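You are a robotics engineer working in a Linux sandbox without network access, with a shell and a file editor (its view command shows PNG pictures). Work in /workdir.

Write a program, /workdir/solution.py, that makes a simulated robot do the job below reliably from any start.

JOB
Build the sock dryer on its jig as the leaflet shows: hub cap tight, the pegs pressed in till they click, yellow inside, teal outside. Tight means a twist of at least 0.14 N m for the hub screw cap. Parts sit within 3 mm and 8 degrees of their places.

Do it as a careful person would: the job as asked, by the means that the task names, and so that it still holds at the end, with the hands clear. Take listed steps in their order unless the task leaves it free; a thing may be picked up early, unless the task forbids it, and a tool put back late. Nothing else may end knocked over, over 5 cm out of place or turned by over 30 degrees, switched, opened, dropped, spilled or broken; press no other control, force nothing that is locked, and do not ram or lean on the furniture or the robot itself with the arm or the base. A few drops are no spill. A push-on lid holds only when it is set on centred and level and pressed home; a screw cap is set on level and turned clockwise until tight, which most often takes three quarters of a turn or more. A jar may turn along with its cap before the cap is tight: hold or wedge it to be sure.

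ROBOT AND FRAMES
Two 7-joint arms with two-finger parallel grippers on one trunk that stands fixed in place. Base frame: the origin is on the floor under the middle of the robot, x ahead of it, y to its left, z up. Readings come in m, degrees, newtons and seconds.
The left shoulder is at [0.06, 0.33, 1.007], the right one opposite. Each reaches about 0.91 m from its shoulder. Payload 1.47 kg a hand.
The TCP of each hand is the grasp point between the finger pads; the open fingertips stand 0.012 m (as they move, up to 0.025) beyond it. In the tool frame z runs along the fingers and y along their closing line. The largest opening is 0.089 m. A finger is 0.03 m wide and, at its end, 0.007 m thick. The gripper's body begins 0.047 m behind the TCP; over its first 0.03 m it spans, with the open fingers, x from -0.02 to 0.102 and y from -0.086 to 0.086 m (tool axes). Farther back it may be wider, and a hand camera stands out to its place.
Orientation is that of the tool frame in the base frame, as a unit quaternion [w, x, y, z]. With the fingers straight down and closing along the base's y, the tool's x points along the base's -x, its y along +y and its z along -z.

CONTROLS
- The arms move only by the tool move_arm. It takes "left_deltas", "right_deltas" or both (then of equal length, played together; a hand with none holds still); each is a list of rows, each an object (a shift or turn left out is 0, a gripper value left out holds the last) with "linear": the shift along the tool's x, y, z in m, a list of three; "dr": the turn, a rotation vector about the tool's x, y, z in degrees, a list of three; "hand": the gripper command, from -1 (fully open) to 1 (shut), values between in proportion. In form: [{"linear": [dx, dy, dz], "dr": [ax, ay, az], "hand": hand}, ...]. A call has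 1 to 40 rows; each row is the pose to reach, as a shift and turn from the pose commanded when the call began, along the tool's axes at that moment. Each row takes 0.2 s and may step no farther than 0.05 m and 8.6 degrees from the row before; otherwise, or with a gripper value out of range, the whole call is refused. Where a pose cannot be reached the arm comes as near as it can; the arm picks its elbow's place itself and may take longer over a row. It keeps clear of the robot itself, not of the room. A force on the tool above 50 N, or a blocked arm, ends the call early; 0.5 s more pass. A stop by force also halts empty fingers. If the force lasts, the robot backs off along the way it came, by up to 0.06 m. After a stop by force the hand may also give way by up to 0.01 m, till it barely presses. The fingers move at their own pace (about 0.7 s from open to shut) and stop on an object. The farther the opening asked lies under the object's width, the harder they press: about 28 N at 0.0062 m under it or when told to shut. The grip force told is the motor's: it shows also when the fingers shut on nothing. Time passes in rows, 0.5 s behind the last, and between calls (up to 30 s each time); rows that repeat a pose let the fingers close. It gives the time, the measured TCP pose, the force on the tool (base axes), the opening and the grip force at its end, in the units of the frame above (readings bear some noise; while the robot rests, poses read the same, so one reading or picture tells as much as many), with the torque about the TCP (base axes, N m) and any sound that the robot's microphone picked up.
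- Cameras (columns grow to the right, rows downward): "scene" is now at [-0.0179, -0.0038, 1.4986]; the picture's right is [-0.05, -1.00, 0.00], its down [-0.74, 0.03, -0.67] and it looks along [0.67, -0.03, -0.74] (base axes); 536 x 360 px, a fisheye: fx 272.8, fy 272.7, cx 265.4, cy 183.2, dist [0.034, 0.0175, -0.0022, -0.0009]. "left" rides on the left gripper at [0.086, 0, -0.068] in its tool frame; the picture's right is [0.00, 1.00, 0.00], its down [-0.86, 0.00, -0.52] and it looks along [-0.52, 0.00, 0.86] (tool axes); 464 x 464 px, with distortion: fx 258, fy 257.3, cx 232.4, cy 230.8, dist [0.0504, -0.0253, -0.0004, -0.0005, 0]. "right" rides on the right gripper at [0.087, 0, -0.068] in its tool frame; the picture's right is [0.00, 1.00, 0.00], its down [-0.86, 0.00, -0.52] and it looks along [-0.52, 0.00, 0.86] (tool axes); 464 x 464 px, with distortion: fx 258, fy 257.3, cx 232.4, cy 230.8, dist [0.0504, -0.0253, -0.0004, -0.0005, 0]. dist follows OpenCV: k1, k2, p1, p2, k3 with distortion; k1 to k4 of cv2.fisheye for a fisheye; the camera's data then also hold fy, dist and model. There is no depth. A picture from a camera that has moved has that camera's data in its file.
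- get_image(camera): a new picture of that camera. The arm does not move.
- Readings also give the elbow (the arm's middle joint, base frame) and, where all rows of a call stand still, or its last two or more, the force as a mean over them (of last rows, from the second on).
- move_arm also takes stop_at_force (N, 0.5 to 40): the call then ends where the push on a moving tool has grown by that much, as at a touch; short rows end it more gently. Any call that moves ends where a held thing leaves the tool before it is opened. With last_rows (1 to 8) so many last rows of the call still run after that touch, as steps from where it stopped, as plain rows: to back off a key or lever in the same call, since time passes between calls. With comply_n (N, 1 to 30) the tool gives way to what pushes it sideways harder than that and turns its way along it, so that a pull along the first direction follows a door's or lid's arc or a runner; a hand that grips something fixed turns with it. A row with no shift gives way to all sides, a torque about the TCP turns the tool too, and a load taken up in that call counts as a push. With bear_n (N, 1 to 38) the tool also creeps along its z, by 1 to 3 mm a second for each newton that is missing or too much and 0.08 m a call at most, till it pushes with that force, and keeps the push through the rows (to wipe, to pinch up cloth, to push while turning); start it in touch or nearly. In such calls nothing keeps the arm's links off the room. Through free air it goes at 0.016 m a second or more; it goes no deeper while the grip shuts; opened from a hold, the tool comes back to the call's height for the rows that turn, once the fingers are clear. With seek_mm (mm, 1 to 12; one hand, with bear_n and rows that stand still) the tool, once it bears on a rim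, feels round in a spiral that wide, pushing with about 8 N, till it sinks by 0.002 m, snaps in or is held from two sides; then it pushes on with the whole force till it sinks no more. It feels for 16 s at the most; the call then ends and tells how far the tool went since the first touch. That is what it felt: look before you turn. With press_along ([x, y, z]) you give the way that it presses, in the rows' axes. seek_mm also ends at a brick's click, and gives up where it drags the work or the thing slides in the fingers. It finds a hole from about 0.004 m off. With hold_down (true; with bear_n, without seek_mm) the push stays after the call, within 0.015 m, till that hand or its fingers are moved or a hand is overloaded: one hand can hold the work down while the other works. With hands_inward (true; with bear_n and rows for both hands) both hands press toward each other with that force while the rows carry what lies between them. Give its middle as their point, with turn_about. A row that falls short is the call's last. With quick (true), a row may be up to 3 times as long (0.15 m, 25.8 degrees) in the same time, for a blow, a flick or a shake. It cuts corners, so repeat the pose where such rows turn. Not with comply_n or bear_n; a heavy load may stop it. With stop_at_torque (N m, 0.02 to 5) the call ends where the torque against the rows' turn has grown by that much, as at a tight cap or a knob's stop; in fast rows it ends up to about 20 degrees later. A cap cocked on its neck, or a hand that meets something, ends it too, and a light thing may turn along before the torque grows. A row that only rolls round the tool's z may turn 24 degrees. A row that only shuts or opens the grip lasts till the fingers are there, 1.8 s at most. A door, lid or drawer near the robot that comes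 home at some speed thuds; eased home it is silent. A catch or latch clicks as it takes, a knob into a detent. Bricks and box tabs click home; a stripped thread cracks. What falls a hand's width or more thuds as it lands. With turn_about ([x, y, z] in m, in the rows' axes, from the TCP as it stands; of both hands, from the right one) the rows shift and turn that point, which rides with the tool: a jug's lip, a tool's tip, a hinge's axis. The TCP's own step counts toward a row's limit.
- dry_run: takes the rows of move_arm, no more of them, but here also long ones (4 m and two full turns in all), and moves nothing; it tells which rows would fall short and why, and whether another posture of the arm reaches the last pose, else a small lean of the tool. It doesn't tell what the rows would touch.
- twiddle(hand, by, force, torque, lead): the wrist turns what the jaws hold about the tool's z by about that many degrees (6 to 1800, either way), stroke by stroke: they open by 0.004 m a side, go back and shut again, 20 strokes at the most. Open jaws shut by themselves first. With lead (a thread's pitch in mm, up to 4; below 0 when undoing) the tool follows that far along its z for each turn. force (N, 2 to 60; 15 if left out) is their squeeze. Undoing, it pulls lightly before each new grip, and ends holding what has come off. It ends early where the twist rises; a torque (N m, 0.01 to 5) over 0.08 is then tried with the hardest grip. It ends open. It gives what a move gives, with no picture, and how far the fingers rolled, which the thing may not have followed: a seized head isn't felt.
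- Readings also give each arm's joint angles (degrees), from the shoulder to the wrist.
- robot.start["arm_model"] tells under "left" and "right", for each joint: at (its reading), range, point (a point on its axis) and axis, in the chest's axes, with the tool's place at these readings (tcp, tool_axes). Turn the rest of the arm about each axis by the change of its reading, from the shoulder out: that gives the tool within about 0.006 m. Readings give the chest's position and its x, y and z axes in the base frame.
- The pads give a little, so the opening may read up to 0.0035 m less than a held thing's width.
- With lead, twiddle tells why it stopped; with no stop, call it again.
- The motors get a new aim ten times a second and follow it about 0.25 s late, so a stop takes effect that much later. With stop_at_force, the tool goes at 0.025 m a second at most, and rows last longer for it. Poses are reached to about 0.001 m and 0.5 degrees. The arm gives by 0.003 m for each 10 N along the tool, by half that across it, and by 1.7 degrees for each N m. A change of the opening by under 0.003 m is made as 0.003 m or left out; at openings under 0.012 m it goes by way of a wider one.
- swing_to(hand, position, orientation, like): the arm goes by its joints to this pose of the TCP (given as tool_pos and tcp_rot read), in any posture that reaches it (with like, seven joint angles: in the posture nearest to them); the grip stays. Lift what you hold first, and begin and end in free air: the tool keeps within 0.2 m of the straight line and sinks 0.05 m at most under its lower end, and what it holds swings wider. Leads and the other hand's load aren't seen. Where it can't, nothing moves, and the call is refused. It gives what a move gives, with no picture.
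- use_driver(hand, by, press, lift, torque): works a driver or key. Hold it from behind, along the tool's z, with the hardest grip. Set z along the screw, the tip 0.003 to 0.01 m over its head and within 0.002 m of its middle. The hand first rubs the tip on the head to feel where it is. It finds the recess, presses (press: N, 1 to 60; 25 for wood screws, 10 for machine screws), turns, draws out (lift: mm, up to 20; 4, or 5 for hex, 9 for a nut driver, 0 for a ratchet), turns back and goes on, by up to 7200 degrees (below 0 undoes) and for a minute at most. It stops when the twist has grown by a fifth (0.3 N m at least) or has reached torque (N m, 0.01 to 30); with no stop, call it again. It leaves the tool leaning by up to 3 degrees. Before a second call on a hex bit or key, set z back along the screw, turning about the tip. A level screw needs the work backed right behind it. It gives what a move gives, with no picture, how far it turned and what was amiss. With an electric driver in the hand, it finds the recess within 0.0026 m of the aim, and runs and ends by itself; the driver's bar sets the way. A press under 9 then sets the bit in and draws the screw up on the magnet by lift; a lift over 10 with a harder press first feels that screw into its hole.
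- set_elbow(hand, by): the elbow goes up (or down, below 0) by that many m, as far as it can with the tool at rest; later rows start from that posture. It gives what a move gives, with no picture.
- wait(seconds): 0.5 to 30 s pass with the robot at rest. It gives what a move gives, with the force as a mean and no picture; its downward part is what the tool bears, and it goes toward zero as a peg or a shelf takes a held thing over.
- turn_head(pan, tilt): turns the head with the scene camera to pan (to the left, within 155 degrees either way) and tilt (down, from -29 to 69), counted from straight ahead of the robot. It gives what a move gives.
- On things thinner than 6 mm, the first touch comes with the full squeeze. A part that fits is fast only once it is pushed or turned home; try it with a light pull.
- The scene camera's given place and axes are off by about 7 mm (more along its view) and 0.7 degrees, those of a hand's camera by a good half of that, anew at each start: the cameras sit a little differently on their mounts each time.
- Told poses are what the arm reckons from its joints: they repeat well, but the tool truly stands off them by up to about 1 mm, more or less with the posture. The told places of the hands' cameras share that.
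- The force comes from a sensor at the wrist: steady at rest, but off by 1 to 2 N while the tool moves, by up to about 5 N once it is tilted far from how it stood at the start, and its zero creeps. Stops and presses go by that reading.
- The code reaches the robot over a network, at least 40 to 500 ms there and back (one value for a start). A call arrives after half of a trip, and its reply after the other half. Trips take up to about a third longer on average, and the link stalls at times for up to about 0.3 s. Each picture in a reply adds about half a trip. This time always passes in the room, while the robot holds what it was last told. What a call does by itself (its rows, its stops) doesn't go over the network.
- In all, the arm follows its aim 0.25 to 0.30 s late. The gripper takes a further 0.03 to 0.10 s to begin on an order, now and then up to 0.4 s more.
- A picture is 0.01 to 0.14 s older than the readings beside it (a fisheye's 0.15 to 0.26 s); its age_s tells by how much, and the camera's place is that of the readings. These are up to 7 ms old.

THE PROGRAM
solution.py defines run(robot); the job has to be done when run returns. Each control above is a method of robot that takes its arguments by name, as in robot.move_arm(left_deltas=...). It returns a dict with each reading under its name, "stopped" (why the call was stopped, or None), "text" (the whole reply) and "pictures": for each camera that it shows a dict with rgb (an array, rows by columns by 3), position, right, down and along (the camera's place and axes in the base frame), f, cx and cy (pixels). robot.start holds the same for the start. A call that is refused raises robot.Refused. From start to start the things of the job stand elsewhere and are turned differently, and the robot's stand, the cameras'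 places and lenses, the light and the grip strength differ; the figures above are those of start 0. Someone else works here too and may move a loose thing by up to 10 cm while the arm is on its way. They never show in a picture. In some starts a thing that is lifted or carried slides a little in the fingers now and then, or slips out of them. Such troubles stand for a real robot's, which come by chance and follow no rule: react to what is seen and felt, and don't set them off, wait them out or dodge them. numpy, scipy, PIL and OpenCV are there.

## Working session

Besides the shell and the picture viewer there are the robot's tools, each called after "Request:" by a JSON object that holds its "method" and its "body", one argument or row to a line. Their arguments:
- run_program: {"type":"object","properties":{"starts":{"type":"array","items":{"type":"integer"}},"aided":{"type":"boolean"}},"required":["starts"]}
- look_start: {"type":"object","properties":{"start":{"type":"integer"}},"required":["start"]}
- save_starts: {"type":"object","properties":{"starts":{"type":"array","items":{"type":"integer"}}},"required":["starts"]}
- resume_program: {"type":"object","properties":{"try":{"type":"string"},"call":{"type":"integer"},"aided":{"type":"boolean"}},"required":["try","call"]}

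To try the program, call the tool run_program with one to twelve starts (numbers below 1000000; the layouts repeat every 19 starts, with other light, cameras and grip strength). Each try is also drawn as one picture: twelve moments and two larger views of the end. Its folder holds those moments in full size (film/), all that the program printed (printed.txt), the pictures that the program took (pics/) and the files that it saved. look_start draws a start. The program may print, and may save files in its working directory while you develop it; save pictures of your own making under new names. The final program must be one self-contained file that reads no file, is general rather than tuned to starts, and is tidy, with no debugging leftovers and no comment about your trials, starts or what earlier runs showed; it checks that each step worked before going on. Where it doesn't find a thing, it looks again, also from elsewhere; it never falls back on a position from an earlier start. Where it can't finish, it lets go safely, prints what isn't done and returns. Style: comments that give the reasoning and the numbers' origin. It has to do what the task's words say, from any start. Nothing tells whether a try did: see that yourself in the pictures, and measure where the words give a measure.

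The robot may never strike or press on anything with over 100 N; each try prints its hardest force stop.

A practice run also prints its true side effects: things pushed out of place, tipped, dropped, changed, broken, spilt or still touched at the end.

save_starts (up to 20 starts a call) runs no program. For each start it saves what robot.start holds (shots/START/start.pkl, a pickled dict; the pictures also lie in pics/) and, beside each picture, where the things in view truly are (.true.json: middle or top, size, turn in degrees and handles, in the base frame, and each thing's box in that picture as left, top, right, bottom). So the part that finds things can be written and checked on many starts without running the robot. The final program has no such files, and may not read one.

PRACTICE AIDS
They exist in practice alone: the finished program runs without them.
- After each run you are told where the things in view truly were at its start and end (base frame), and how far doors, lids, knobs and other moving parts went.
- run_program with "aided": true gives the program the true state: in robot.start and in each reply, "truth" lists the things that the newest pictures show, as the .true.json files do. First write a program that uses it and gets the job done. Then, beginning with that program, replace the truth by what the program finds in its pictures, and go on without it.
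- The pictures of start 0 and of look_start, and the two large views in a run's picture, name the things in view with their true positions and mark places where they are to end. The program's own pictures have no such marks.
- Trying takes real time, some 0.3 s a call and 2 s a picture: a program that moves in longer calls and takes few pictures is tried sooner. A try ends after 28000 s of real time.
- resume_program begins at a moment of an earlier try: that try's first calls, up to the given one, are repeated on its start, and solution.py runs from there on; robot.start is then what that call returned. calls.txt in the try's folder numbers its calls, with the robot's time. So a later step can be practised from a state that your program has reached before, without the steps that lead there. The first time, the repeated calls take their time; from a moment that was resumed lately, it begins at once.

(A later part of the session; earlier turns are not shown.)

View /tmp/m0.png

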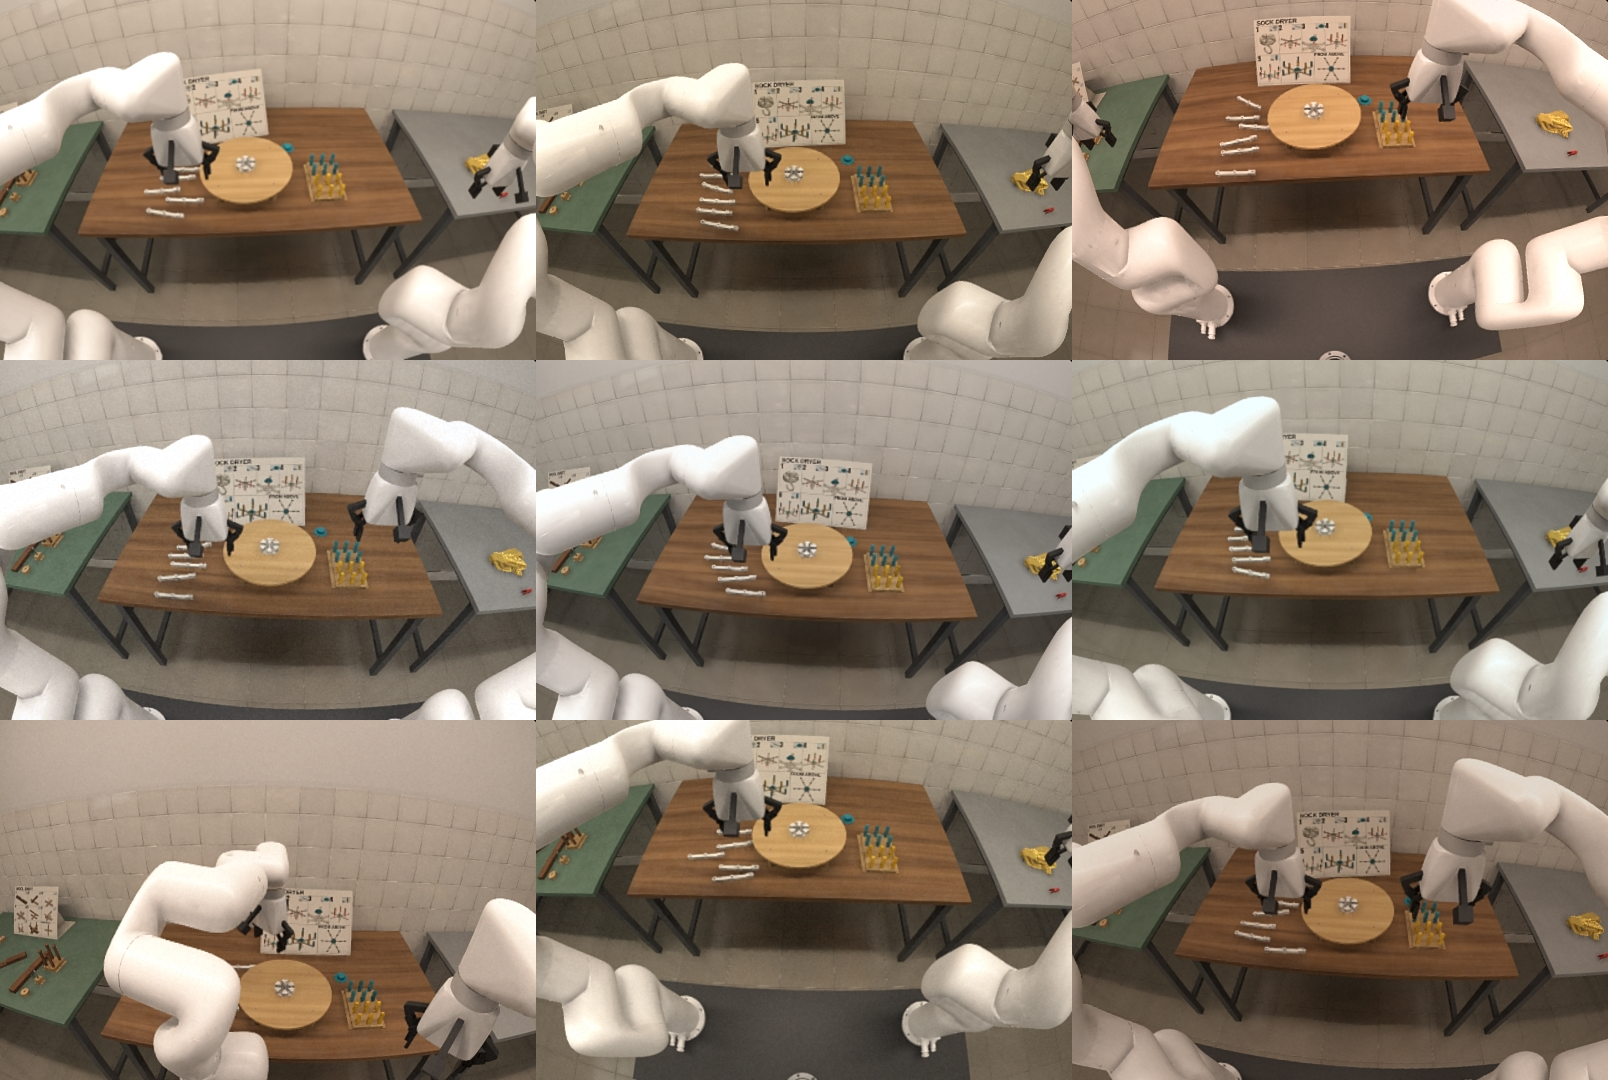

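View /tmp/m1.png

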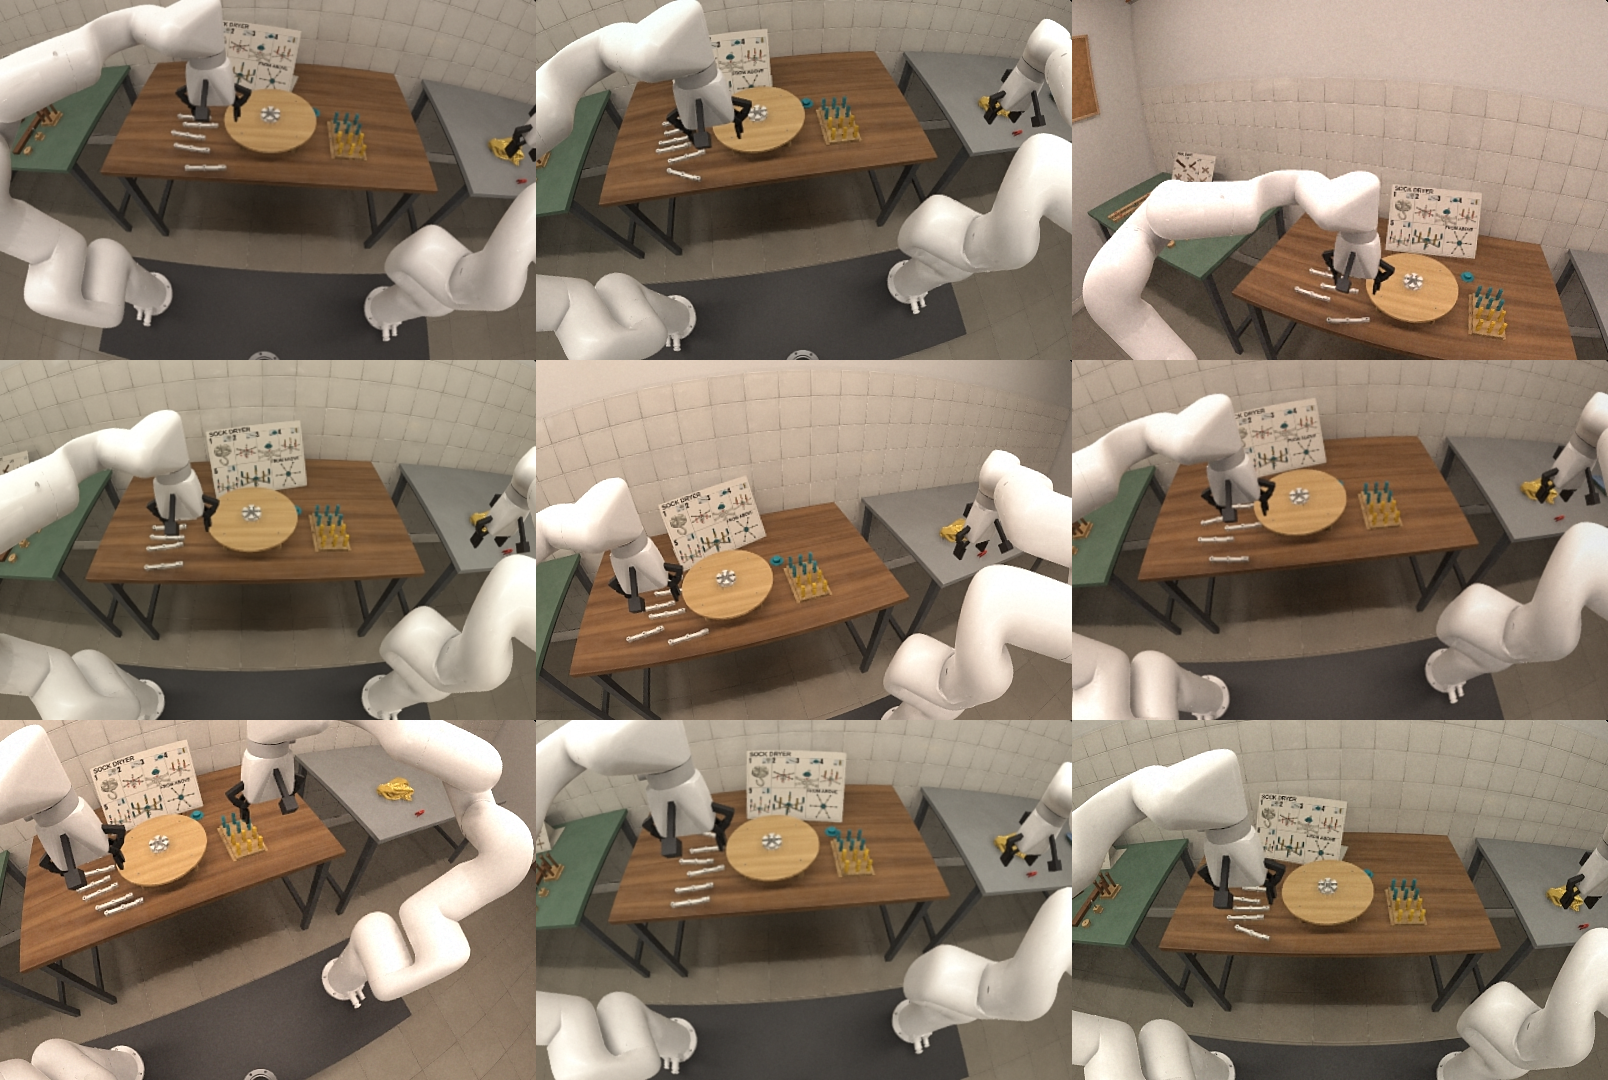

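```bash
cd /workdir; python3 -c "
import pickle
for i in range(19):
    s=pickle.load(open(f'shots/{i}/start.pkl','rb'))
    print(i,s['left_tool_pos'],s['left_tcp_rot'],s['right_tool_pos'],s['right_tcp_rot'],s['head pan, tilt'],s['chest position'],s['chest axes'][0])
    print('    ',s['left_joint angles'],s['right_joint angles'])
for i in range(19):
    s=pickle.load(open(f'shots/{i}/start.pkl','rb'))
    p=s['pictures']['left'];print(p['f'],p['fy'],p['cx'],p['cy'],p['dist'],p['position']-s['left_tool_pos'],p['along'])
"
```

```text
0 [0.4352, 0.1579, 1.0587] [0.0, 0.0, 1.0, 0.0] [0.3416, -0.6149, 1.0495] [0.0, 0.0, 1.0, 0.0] [-2.6, 48.1] [-0.0, -0.0, 1.007] [1.0, -0.0002, 0.0]
     [82.1, -21.0, -48.3, 115.0, -15.8, 79.8, -141.4] [-43.2, -15.3, -1.8, 119.2, -0.5, 76.1, 135.1]
1 [0.443, 0.1317, 1.0532] [0.0, 0.002, 1.0, 0.001] [0.3445, -0.6118, 1.1298] [0.0, 0.0, 1.0, 0.0] [-0.1, 45.4] [0.0001, 0.0001, 1.0071] [1.0, 0.0, 0.0]
     [62.0, -11.1, -31.4, 112.7, -5.9, 76.8, -147.8] [-35.2, -14.0, -8.0, 104.7, -1.9, 89.2, 137.1]
2 [0.4502, 0.6681, 1.0194] [0.0, 0.0, 1.0, 0.0] [0.4041, -0.2265, 1.0867] [0.0, 0.001, 1.0, 0.0] [-4.3, 57.5] [-0.0, 0.0001, 1.0071] [1.0, -0.0002, 0.0]
     [-23.0, 7.8, -19.2, 99.4, 2.7, 73.3, 137.1] [78.0, -36.1, -43.5, 118.6, -23.9, 89.3, -139.2]
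3 [0.4614, 0.1665, 1.0403] [0.0, 0.001, 1.0, 0.0] [0.4443, -0.2259, 1.118] [0.0, 0.001, 1.0, -0.001] [3.3, 42.6] [-0.0001, -0.0001, 1.0071] [1.0, -0.0002, 0.0]
     [81.5, -15.8, -52.7, 114.2, -12.9, 75.8, -147.1] [94.3, -35.3, -55.2, 105.7, -28.5, 95.7, -138.2]
4 [0.4379, 0.1509, 1.0617] [0.0, -0.001, 1.0, 0.0] [0.3406, -0.616, 1.1134] [0.0, 0.0, 1.0, 0.0] [3.2, 42.6] [0.0002, 0.0001, 1.0072] [1.0, 0.0, 0.0]
     [82.1, -19.2, -48.3, 113.6, -14.5, 79.8, -141.9] [-42.6, -14.4, -2.5, 107.8, -0.6, 86.5, 135.0]
5 [0.3752, 0.1127, 1.1031] [0.0, 0.0, 1.0, -0.001] [0.3428, -0.6137, 1.0574] [0.0, 0.0, 1.0, 0.0] [-0.9, 46.9] [0.0001, -0.0002, 1.007] [1.0, -0.0002, 0.0]
     [39.8, -18.2, -4.3, 113.0, -1.3, 85.0, -144.2] [-42.7, -15.3, -2.1, 117.9, -0.6, 77.4, 135.4]
6 [0.4078, 0.528, 1.0639] [0.0, 0.0, 1.0, 0.0] [0.3194, 0.0218, 1.1348] [0.0, 0.0, 1.0, -0.001] [48.2, 29.0] [-0.0001, -0.0001, 1.0071] [1.0, 0.0004, 0.0]
     [-51.8, -16.3, 19.1, 116.8, 5.4, 78.7, 145.5] [47.0, -6.6, 6.0, 96.6, 0.6, 90.1, -127.0]
7 [0.4401, 0.1444, 1.0634] [0.0, 0.0, 1.0, -0.001] [0.3368, -0.6194, 1.1368] [0.0, 0.0, 1.0, 0.0] [1.7, 56.9] [0.0001, 0.0, 1.0069] [1.0, 0.0, 0.0]
     [62.7, -13.3, -32.5, 112.7, -7.2, 78.5, -147.7] [-36.7, -13.7, -8.0, 103.2, -1.9, 90.4, 135.5]
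8 [0.4324, 0.1654, 1.0696] [0.0, 0.0, 1.0, 0.0] [0.3599, -0.1547, 1.1482] [0.002, -0.002, 1.0, -0.002] [4.6, 44.3] [-0.0001, 0.0001, 1.0069] [1.0, -0.0002, 0.0]
     [36.5, -14.3, -11.0, 114.8, -2.7, 79.3, -153.7] [69.4, -27.2, -27.4, 109.2, -12.5, 95.1, -136.6]
9 [0.3753, 0.1128, 1.1405] [0.0, 0.001, 1.0, 0.0] [0.4144, -0.2059, 1.078] [0.0, 0.002, 1.0, 0.001] [-19.5, 45.8] [-0.0001, -0.0001, 1.0069] [1.0, -0.0002, 0.0]
     [39.6, -16.8, -4.1, 105.6, -1.2, 91.2, -144.3] [79.9, -32.0, -45.4, 117.6, -22.1, 86.3, -139.2]
10 [0.438, 0.1504, 1.0596] [-0.001, -0.002, 1.0, 0.001] [0.3404, -0.6161, 1.1261] [0.0, 0.0, 1.0, 0.001] [2.8, 56.1] [0.0, 0.0, 1.007] [1.0, 0.0, 0.0]
     [82.1, -19.0, -48.4, 113.7, -14.3, 79.6, -141.9] [-43.4, -13.9, -1.9, 105.3, -0.4, 88.7, 134.8]
11 [0.377, 0.1058, 1.0787] [0.0, 0.001, 1.0, 0.0] [0.3455, -0.6106, 1.0778] [-0.002, -0.001, 1.0, -0.001] [-9.0, 57.7] [-0.0003, 0.0, 1.0069] [1.0, -0.0002, 0.0]
     [51.4, -18.1, -13.5, 116.5, -4.2, 81.2, -140.8] [-41.8, -15.2, -2.2, 114.4, -0.8, 80.8, 136.1]
12 [0.4331, 0.1624, 1.0446] [0.0, 0.0, 1.0, 0.0] [0.334, -0.6218, 1.0634] [0.0, 0.0, 1.0, 0.0] [21.1, 26.2] [-0.0, -0.0, 1.0069] [1.0, -0.0002, 0.0]
     [82.6, -22.6, -49.2, 117.9, -17.3, 77.9, -140.6] [-44.5, -15.3, -2.0, 116.9, -0.5, 78.4, 133.7]
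13 [0.4297, 0.1719, 1.0443] [0.0, 0.001, 1.0, 0.0] [0.3466, -0.6099, 1.0601] [0.0, 0.0, 1.0, 0.0] [-0.9, 49.5] [0.0001, -0.0, 1.0073] [1.0, -0.0002, 0.0]
     [39.6, -15.5, -14.4, 119.7, -3.9, 75.4, -153.4] [-53.6, -15.5, 8.0, 117.5, 2.2, 77.8, 133.7]
14 [0.4274, 0.1769, 1.0748] [0.0, 0.0, 1.0, 0.0] [0.3304, -0.6255, 1.0786] [0.0, 0.001, 1.0, 0.0] [-17.9, 38.3] [0.0, 0.0001, 1.0069] [1.0, -0.0002, 0.0]
     [39.0, -16.2, -14.0, 115.5, -3.9, 80.4, -153.8] [-56.0, -15.3, 7.3, 114.3, 1.9, 80.9, 130.8]
15 [0.4387, 0.1477, 1.0409] [0.0, 0.0, 1.0, 0.0] [0.3386, -0.6178, 1.1142] [0.0, 0.0, 1.0, 0.0] [-7.2, 53.7] [0.0, -0.0, 1.007] [1.0, -0.0002, 0.0]
     [83.1, -18.9, -49.8, 116.5, -14.8, 76.5, -141.6] [-42.9, -14.4, -2.5, 107.7, -0.6, 86.7, 134.7]
16 [0.3677, 0.1351, 1.1196] [0.0, 0.0, 1.0, 0.0] [0.3998, -0.2335, 1.0968] [0.0, 0.0, 1.0, 0.0] [-24.3, 58.8] [0.0001, -0.0, 1.0071] [1.0, -0.0002, 0.0]
     [43.6, -21.4, -8.7, 112.8, -3.2, 88.4, -144.4] [77.5, -37.2, -42.6, 117.5, -24.2, 91.5, -139.3]
17 [0.3595, 0.1547, 1.1478] [0.0, 0.001, 1.0, 0.0] [0.3427, -0.6135, 1.0753] [0.0, 0.0, 1.0, 0.0] [-5.2, 56.4] [-0.0001, 0.0002, 1.007] [1.0, -0.0002, 0.0]
     [61.7, -25.6, -22.5, 109.4, -9.5, 94.4, -139.5] [-31.0, -15.6, -12.0, 114.9, -3.3, 80.4, 137.9]
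18 [0.351, 0.1754, 1.1271] [-0.001, -0.001, 1.0, 0.001] [0.3441, -0.6125, 1.1168] [0.0, 0.0, 1.0, 0.0] [0.0, 46.5] [-0.0, -0.0, 1.0071] [1.0, 0.0, 0.0]
     [60.5, -30.4, -22.5, 116.1, -11.2, 92.4, -139.5] [-54.1, -14.5, 7.8, 107.3, 1.9, 87.1, 133.4]
258.0 257.3 232.4 230.8 [ 0.0504 -0.0253 -0.0004 -0.0005  0.    ] [-0.0862  0.0002  0.0678] [ 5.166e-01  2.000e-04 -8.562e-01]
258.0 257.3 232.4 230.8 [ 0.0504 -0.0253 -0.0004 -0.0005  0.    ] [-0.0864 -0.0002  0.0676] [ 5.17e-01  2.00e-04 -8.56e-01]
258.0 257.3 232.4 230.8 [ 0.0504 -0.0253 -0.0004 -0.0005  0.    ] [-0.0878  0.0004  0.0666] [ 0.5174 -0.0012 -0.8558]
258.0 257.3 232.4 230.8 [ 0.0504 -0.0253 -0.0004 -0.0005  0.    ] [-0.0856  0.0008  0.0659] [ 0.5178  0.001  -0.8555]
258.0 257.3 232.4 230.8 [ 0.0504 -0.0253 -0.0004 -0.0005  0.    ] [-0.087  -0.0005  0.0678] [ 0.5174 -0.0015 -0.8558]
258.0 257.3 232.4 230.8 [ 0.0504 -0.0253 -0.0004 -0.0005  0.    ] [-0.0867 -0.0007  0.0675] [ 5.176e-01 -8.000e-04 -8.556e-01]
258.0 257.3 232.4 230.8 [ 0.0504 -0.0253 -0.0004 -0.0005  0.    ] [-0.0866  0.0008  0.0681] [ 0.518   0.0013 -0.8554]
258.0 257.3 232.4 230.8 [ 0.0504 -0.0253 -0.0004 -0.0005  0.    ] [-0.0868 -0.0004  0.0677] [ 5.174e-01 -7.000e-04 -8.558e-01]
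258.0 257.3 232.4 230.8 [ 0.0504 -0.0253 -0.0004 -0.0005  0.    ] [-0.0861  0.0001  0.0676] [ 5.161e-01  1.000e-04 -8.565e-01]
258.0 257.3 232.4 230.8 [ 0.0504 -0.0253 -0.0004 -0.0005  0.    ] [-0.0864 -0.0001  0.0679] [ 5.182e-01 -4.000e-04 -8.553e-01]
258.0 257.3 232.4 230.8 [ 0.0504 -0.0253 -0.0004 -0.0005  0.    ] [-0.0862 -0.0008  0.068 ] [ 0.5152  0.0022 -0.857 ]
258.0 257.3 232.4 230.8 [ 0.0504 -0.0253 -0.0004 -0.0005  0.    ] [-0.0864  0.0004  0.0677] [ 5.168e-01  1.000e-04 -8.561e-01]
258.0 257.3 232.4 230.8 [ 0.0504 -0.0253 -0.0004 -0.0005  0.    ] [-0.0861 -0.0002  0.0676] [ 5.163e-01 -2.000e-04 -8.564e-01]
258.0 257.3 232.4 230.8 [ 0.0504 -0.0253 -0.0004 -0.0005  0.    ] [-0.0862  0.0006  0.068 ] [ 5.163e-01  6.000e-04 -8.564e-01]
258.0 257.3 232.4 230.8 [ 0.0504 -0.0253 -0.0004 -0.0005  0.    ] [-0.087   0.      0.0675] [ 5.160e-01 -2.000e-04 -8.566e-01]
258.0 257.3 232.4 230.8 [ 0.0504 -0.0253 -0.0004 -0.0005  0.    ] [-0.0869 -0.0004  0.0682] [ 0.517   0.0012 -0.856 ]
258.0 257.3 232.4 230.8 [ 0.0504 -0.0253 -0.0004 -0.0005  0.    ] [-0.0865  0.0004  0.068 ] [ 0.5166 -0.0013 -0.8563]
258.0 257.3 232.4 230.8 [ 0.0504 -0.0253 -0.0004 -0.0005  0.    ] [-0.0867  0.0005  0.0677] [ 0.5168 -0.0015 -0.8562]
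258.0 257.3 232.4 230.8 [ 0.0504 -0.0253 -0.0004 -0.0005  0.    ] [-0.0869 -0.001   0.0678] [ 0.5169  0.0014 -0.8561]
```

```bash
mkdir -p /workdir/dev && cd /workdir/dev && cat > base.py <<'EOF'
import numpy as np, cv2, pickle, time
from scipy.spatial.transform import Rotation as Rot

def quat_to_R(q):
    return Rot.from_quat([q[1], q[2], q[3], q[0]]).as_matrix()
def R_to_quat(R):
    x, y, z, w = Rot.from_matrix(R).as_quat()
    return [float(w), float(x), float(y), float(z)]
def Rz(deg):
    return Rot.from_euler('z', deg, degrees=True).as_matrix()
def Ry(deg):
    return Rot.from_euler('y', deg, degrees=True).as_matrix()
def Rx(deg):
    return Rot.from_euler('x', deg, degrees=True).as_matrix()
DOWN = np.diag([-1.0, 1.0, -1.0])
def down(yaw=0, pitch=0):
    return Rz(yaw) @ Ry(-pitch) @ DOWN

LOG = []
class Hand:
    def __init__(self, robot, side):
        self.robot, self.side = robot, side
        self.r = robot.start
        self.p = np.array(self.r[side + '_tool_pos'], float)
        self.R = quat_to_R(self.r[side + '_tcp_rot'])
        self.g = None
    def meas(self):
        return np.array(self.r[self.side + '_tool_pos'], float), quat_to_R(self.r[self.side + '_tcp_rot'])
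    def rows(self, p, R, step=0.04, turn=8.0, grip=None, n=None):
        d = self.R.T @ (np.asarray(p) - self.p)
        rv = Rot.from_matrix(self.R.T @ R).as_rotvec(degrees=True)
        if n is None:
            n = int(max(1, np.ceil(np.linalg.norm(d) / step), np.ceil(np.linalg.norm(rv) / turn)))
        out = []
        for i in range(1, n + 1):
            row = {'linear': (d * i / n).tolist(), 'dr': (rv * i / n).tolist()}
            if grip is not None: row['hand'] = grip
            out.append(row)
        return out
    def go(self, p=None, R=None, step=0.04, turn=8.0, grip=None, n=None, hold=0, **kw):
        p = self.p if p is None else np.array(p, float)
        R = self.R if R is None else R
        rows = self.rows(p, R, step, turn, grip, n)
        rows += [rows[-1]] * hold
        self.r = self.robot.move_arm(**{self.side + '_deltas': rows}, **kw)
        mp, mR = self.meas()
        if self.r['stopped'] or kw.get('bear_n'):
            self.p, self.R = mp, mR
        else:
            self.p, self.R = p, R
        err = np.linalg.norm(mp - p)
        if self.r['stopped'] or err > 0.003:
            print('go', self.side, p, 'stopped', self.r['stopped'], 'err', err)
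        return self.r
    def snap(self, name):
        r = self.robot.get_image(camera=self.side)
        pic = r['pictures'][self.side]
        LOG.append((name, pic, {k: v for k, v in r.items() if k != 'pictures'}))
        pickle.dump(LOG, open('log.pkl', 'wb'))
        return pic
CAM = np.array([0.0865, 0, -0.0678]); CAMTILT = 31.1
def cam_pose(target, dist, yaw, elev):
    """tool pose whose camera looks at target from dist, heading yaw, elev degrees below level"""
    R = down(yaw, 90 - CAMTILT - elev)
    along = Rz(yaw) @ np.array([np.cos(np.radians(elev)), 0, -np.sin(np.radians(elev))])
    c = np.asarray(target) - dist * along
    return c - R @ CAM, R
EOF
cat > e1.py <<'EOF'
def run(robot):
    L, Rr = Hand(robot, 'left'), Hand(robot, 'right')
    r = L.go([0.55, 0.15, 1.0], down(0))
    print(r['text']); print(r.keys()); print(r['pictures'].keys())
    L.snap('a')
    p, R = cam_pose([0.98, 0.08, 0.88], 0.33, 0, 25)
    print(p)
    L.go(p, R); L.snap('leaflet')
    L.go([0.62, 0.3, 0.95], down(0)); L.snap('arms')
    L.go([0.60, 0.3, 0.80], down(0)); L.snap('arms_close')
    L.go([0.60, 0.3, 0.95], down(0))
    L.go([0.68, 0.02, 0.95], down(0)); L.snap('hub')
    L.go([0.70, 0.02, 0.88], down(0)); L.snap('hub2')
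    L.go([0.50, 0.3, 1.0], down(0))
    Rr.go([0.62, -0.27, 0.95], down(0)); Rr.snap('pegs')
    Rr.go([0.60, -0.27, 0.85], down(0)); Rr.snap('pegs2')
    Rr.go([0.80, -0.15, 0.90], down(0)); Rr.snap('cap')
EOF
cat base.py e1.py > ../solution.py
```

```text
(no output)
```

Request:
{"method": "run_program", "body": {
  "starts": [0],
  "aided": true
}}

```text
start 0: the program ran to its end; ended at 36 s after 20 calls; force stops 0; side effects: none; picture: runs/002_start0/film.png
truly, at the start (base frame, m): sock dryer arm middle [0.555, 0.327, 0.739], turned 78.0 degrees; sock dryer arm middle [0.614, 0.26, 0.739], turned 85.0 degrees; sock dryer arm middle [0.663, 0.357, 0.739], turned 92.0 degrees; sock dryer arm middle [0.729, 0.306, 0.739], turned 90.0 degrees; sock dryer arm middle [0.775, 0.288, 0.739], turned 86.0 degrees; sock dryer arm middle [0.831, 0.285, 0.739], turned 77.0 degrees; yellow sock peg middle [0.604, -0.228, 0.767], turned 0.0 degrees; teal sock peg middle [0.712, -0.228, 0.767], turned 0.0 degrees; yellow sock peg middle [0.604, -0.27, 0.767], turned 0.0 degrees; teal sock peg middle [0.712, -0.27, 0.767], turned 0.0 degrees; yellow sock peg middle [0.604, -0.312, 0.767], turned 0.0 degrees; teal sock peg middle [0.712, -0.312, 0.767], turned 0.0 degrees; yellow sock peg middle [0.658, -0.228, 0.767], turned 0.0 degrees; teal sock peg middle [0.766, -0.228, 0.767], turned 0.0 degrees; yellow sock peg middle [0.658, -0.27, 0.767], turned 0.0 degrees; teal sock peg middle [0.766, -0.27, 0.767], turned 0.0 degrees
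truly, at the end (base frame, m): sock dryer arm middle [0.555, 0.327, 0.739], turned 78.0 degrees; sock dryer arm middle [0.614, 0.26, 0.739], turned 85.0 degrees; sock dryer arm middle [0.663, 0.357, 0.739], turned 92.0 degrees; sock dryer arm middle [0.729, 0.306, 0.739], turned 90.0 degrees; sock dryer arm middle [0.775, 0.288, 0.739], turned 86.0 degrees; sock dryer arm middle [0.831, 0.285, 0.739], turned 77.0 degrees; yellow sock peg middle [0.604, -0.228, 0.767], turned 0.0 degrees; teal sock peg middle [0.712, -0.228, 0.767], turned 0.0 degrees; yellow sock peg middle [0.604, -0.27, 0.767], turned 0.0 degrees; teal sock peg middle [0.712, -0.27, 0.767], turned 0.0 degrees; teal sock peg middle [0.712, -0.312, 0.767], turned 0.0 degrees; yellow sock peg middle [0.658, -0.228, 0.767], turned 0.0 degrees; teal sock peg middle [0.766, -0.228, 0.767], turned 0.0 degrees; yellow sock peg middle [0.658, -0.27, 0.767], turned 0.0 degrees; teal sock peg middle [0.766, -0.27, 0.767], turned 0.0 degrees; yellow sock peg middle [0.658, -0.312, 0.767], turned 0.0 degrees
time_s: 1.6
left_tool_pos: [0.5502, 0.15, 1.0004]
left_tcp_rot: [-0.001, 0.0, 1.0, 0.0]
left_contact_force: [0.0, 0.2, 0.4]
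left_ft_torque: [-0.01, -0.02, 0.0]
left_opening: 0.0887
left_grip_force: 0.2
left_joint angles: [74.4, 17.0, -61.6, 100.0, 15.7, 72.5, -171.0]
left_elbow: [0.134, 0.237, 1.28]
right_tool_pos: [0.3415, -0.6149, 1.0496]
right_tcp_rot: [0.0, 0.0, 1.0, 0.0]
right_contact_force: [0.2, 0.0, 0.2]
right_ft_torque: [-0.01, 0.02, 0.0]
right_opening: 0.0887
right_grip_force: 0.1
right_joint angles: [-43.2, -15.3, -1.8, 119.2, -0.5, 76.1, 135.1]
right_elbow: [0.0391, -0.3131, 1.3031]
left joints allow a turn about the tool's z of: [0.0, -360.0]
chest position: [-0.0, -0.0, 1.007]
chest axes: [[1.0, 0.0, 0.0], [0.0, 1.0, 0.0], [0.0, 0.0, 1.0]]
head pan, tilt: [-2.6, 48.1]
dict_keys(['stopped', 'text', 'time_s', 'left_tool_pos', 'left_tcp_rot', 'left_contact_force', 'left_ft_torque', 'left_opening', 'left_grip_force', 'left_joint angles', 'left_elbow', 'right_tool_pos', 'right_tcp_rot', 'right_contact_force', 'right_ft_torque', 'right_opening', 'right_grip_force', 'right_joint angles', 'right_elbow', "left joints allow a turn about the tool's z of", 'chest position', 'chest axes', 'head pan, tilt', 'truth', 'pictures'])
dict_keys([])
[0.79052961 0.08       1.01143415]
go left [0.7  0.02 0.88] stopped None err 0.0030495901363954132
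go right [ 0.8  -0.15  0.9 ] stopped None err 0.0634032333560364
```

```bash
cd /workdir; ls -R runs/002_start0 | head -70; cat runs/002_start0/calls.txt; cat > dev/show.py <<'EOF'
import sys,pickle,cv2,numpy as np
log=pickle.load(open(sys.argv[1]+'/log.pkl','rb'))
names=sys.argv[3:]
sc=float(sys.argv[2])
ims=[]
for n,p,r in log:
    if not names or n in names:
        im=cv2.resize(p['rgb'][::-1,::-1,::-1].copy(),None,fx=sc,fy=sc,interpolation=cv2.INTER_CUBIC)
        cv2.putText(im,n,(5,20),0,0.7,(0,255,0),2); ims.append(im)
w=max(1,int(1900//ims[0].shape[1])); w=min(w,len(ims))
while len(ims)%w: ims.append(ims[0]*0)
cv2.imwrite('/tmp/v.png',np.vstack([np.hstack(ims[i:i+w]) for i in range(0,len(ims),w)]))
EOF
python3 dev/show.py runs/002_start0 3 leaflet
```

```text
runs/002_start0:
calls.txt
film
film.png
log.pkl
pics
printed.txt
solution.py

runs/002_start0/film:
00_0s.png
01_5s.png
02_5s.png
03_12s.png
04_12s.png
05_19s.png
06_19s.png
07_25s.png
08_25s.png
09_31s.png
10_31s.png
11_36s.png

runs/002_start0/pics:
000_left.json
000_left.png
000_right.json
000_right.png
000_scene.json
000_scene.png
002_left.json
002_left.png
004_left.json
004_left.png
007_left.json
007_left.png
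010_left.json
010_left.png
014_left.json
014_left.png
016_left.json
016_left.png
020_right.json
020_right.png
023_right.json
023_right.png
025_right.json
025_right.png
1 1.6 s move_arm
2 2.0 s get_image
3 4.8 s move_arm
4 5.3 s get_image
5 8.9 s move_arm
6 9.4 s get_image
7 12.2 s move_arm
8 12.7 s get_image
9 15.5 s move_arm
10 18.9 s move_arm
11 19.4 s get_image
12 21.0 s move_arm
13 21.5 s get_image
14 24.9 s move_arm
15 29.0 s move_arm
16 29.5 s get_image
17 31.4 s move_arm
18 31.9 s get_image
19 34.5 s move_arm
20 35.0 s get_image
```

View /tmp/v.png

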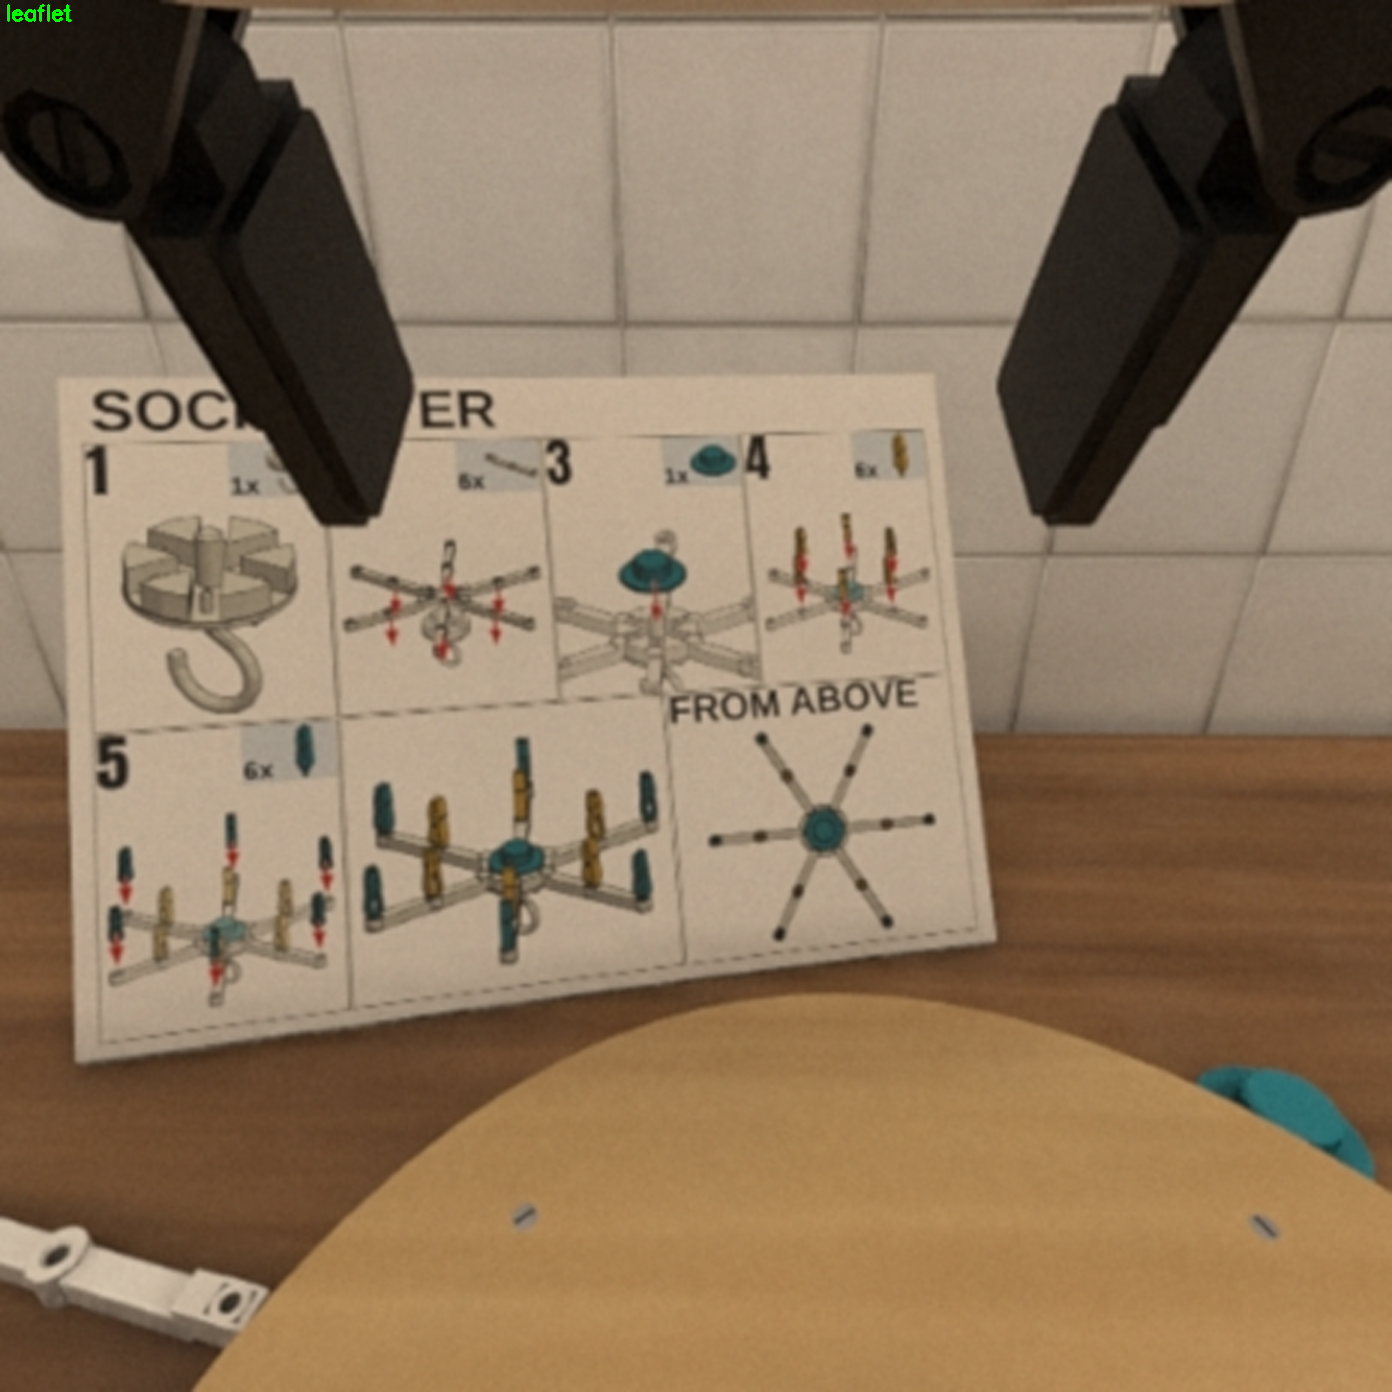

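```bash
cd /workdir; python3 dev/show.py runs/002_start0 2 arms_close hub2 pegs2 cap
```

```text
(no output)
```

View /tmp/v.png

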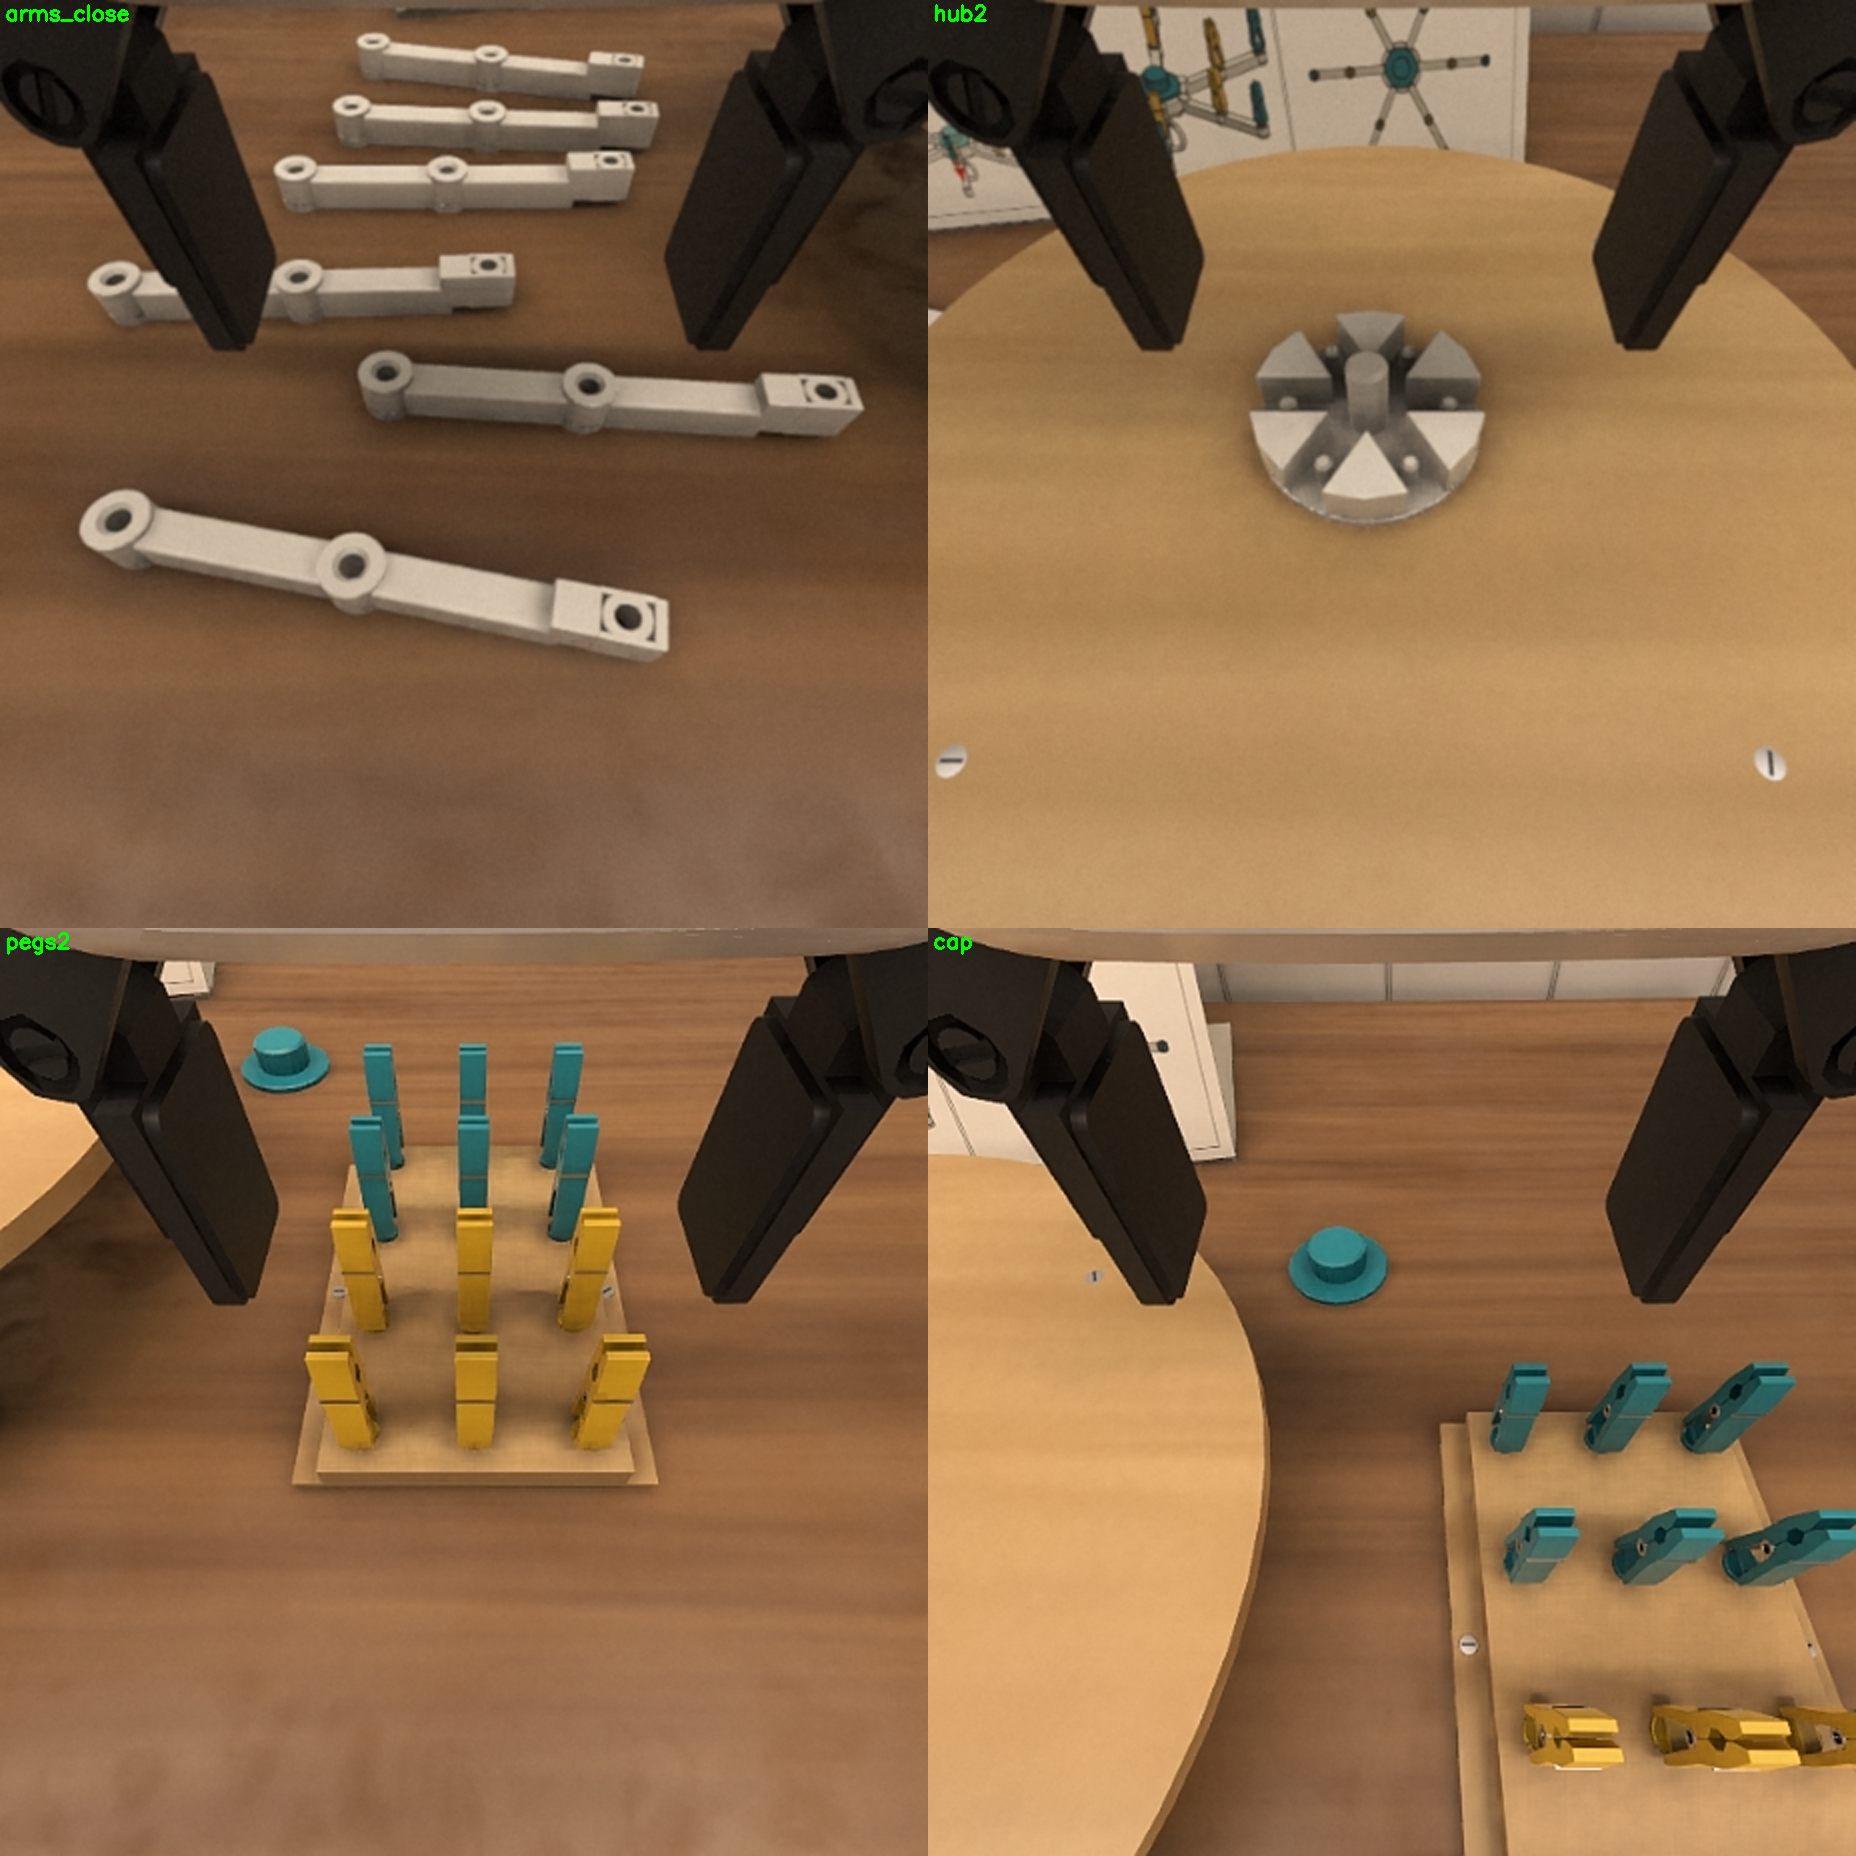

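```bash
cd /workdir; python3 -c "
import pickle
log=pickle.load(open('runs/002_start0/log.pkl','rb'))
for n,p,r in log:
    t=r['truth']
    print(n,r['left_tool_pos'],r['right_tool_pos'],type(t),len(t))
    for x in (t if isinstance(t,list) else t['things']):
        if 'peg' not in x['name'] and 'dryer arm' not in x['name']: print('   ',x)
print(log[-1][2]['text'])
print(log[-1][2]['truth'])
"
```

```text
Traceback (most recent call last):
  File "<string>", line 6, in <module>
    print(n,r['left_tool_pos'],r['right_tool_pos'],type(t),len(t))
            ~^^^^^^^^^^^^^^^^^
KeyError: 'left_tool_pos'
```

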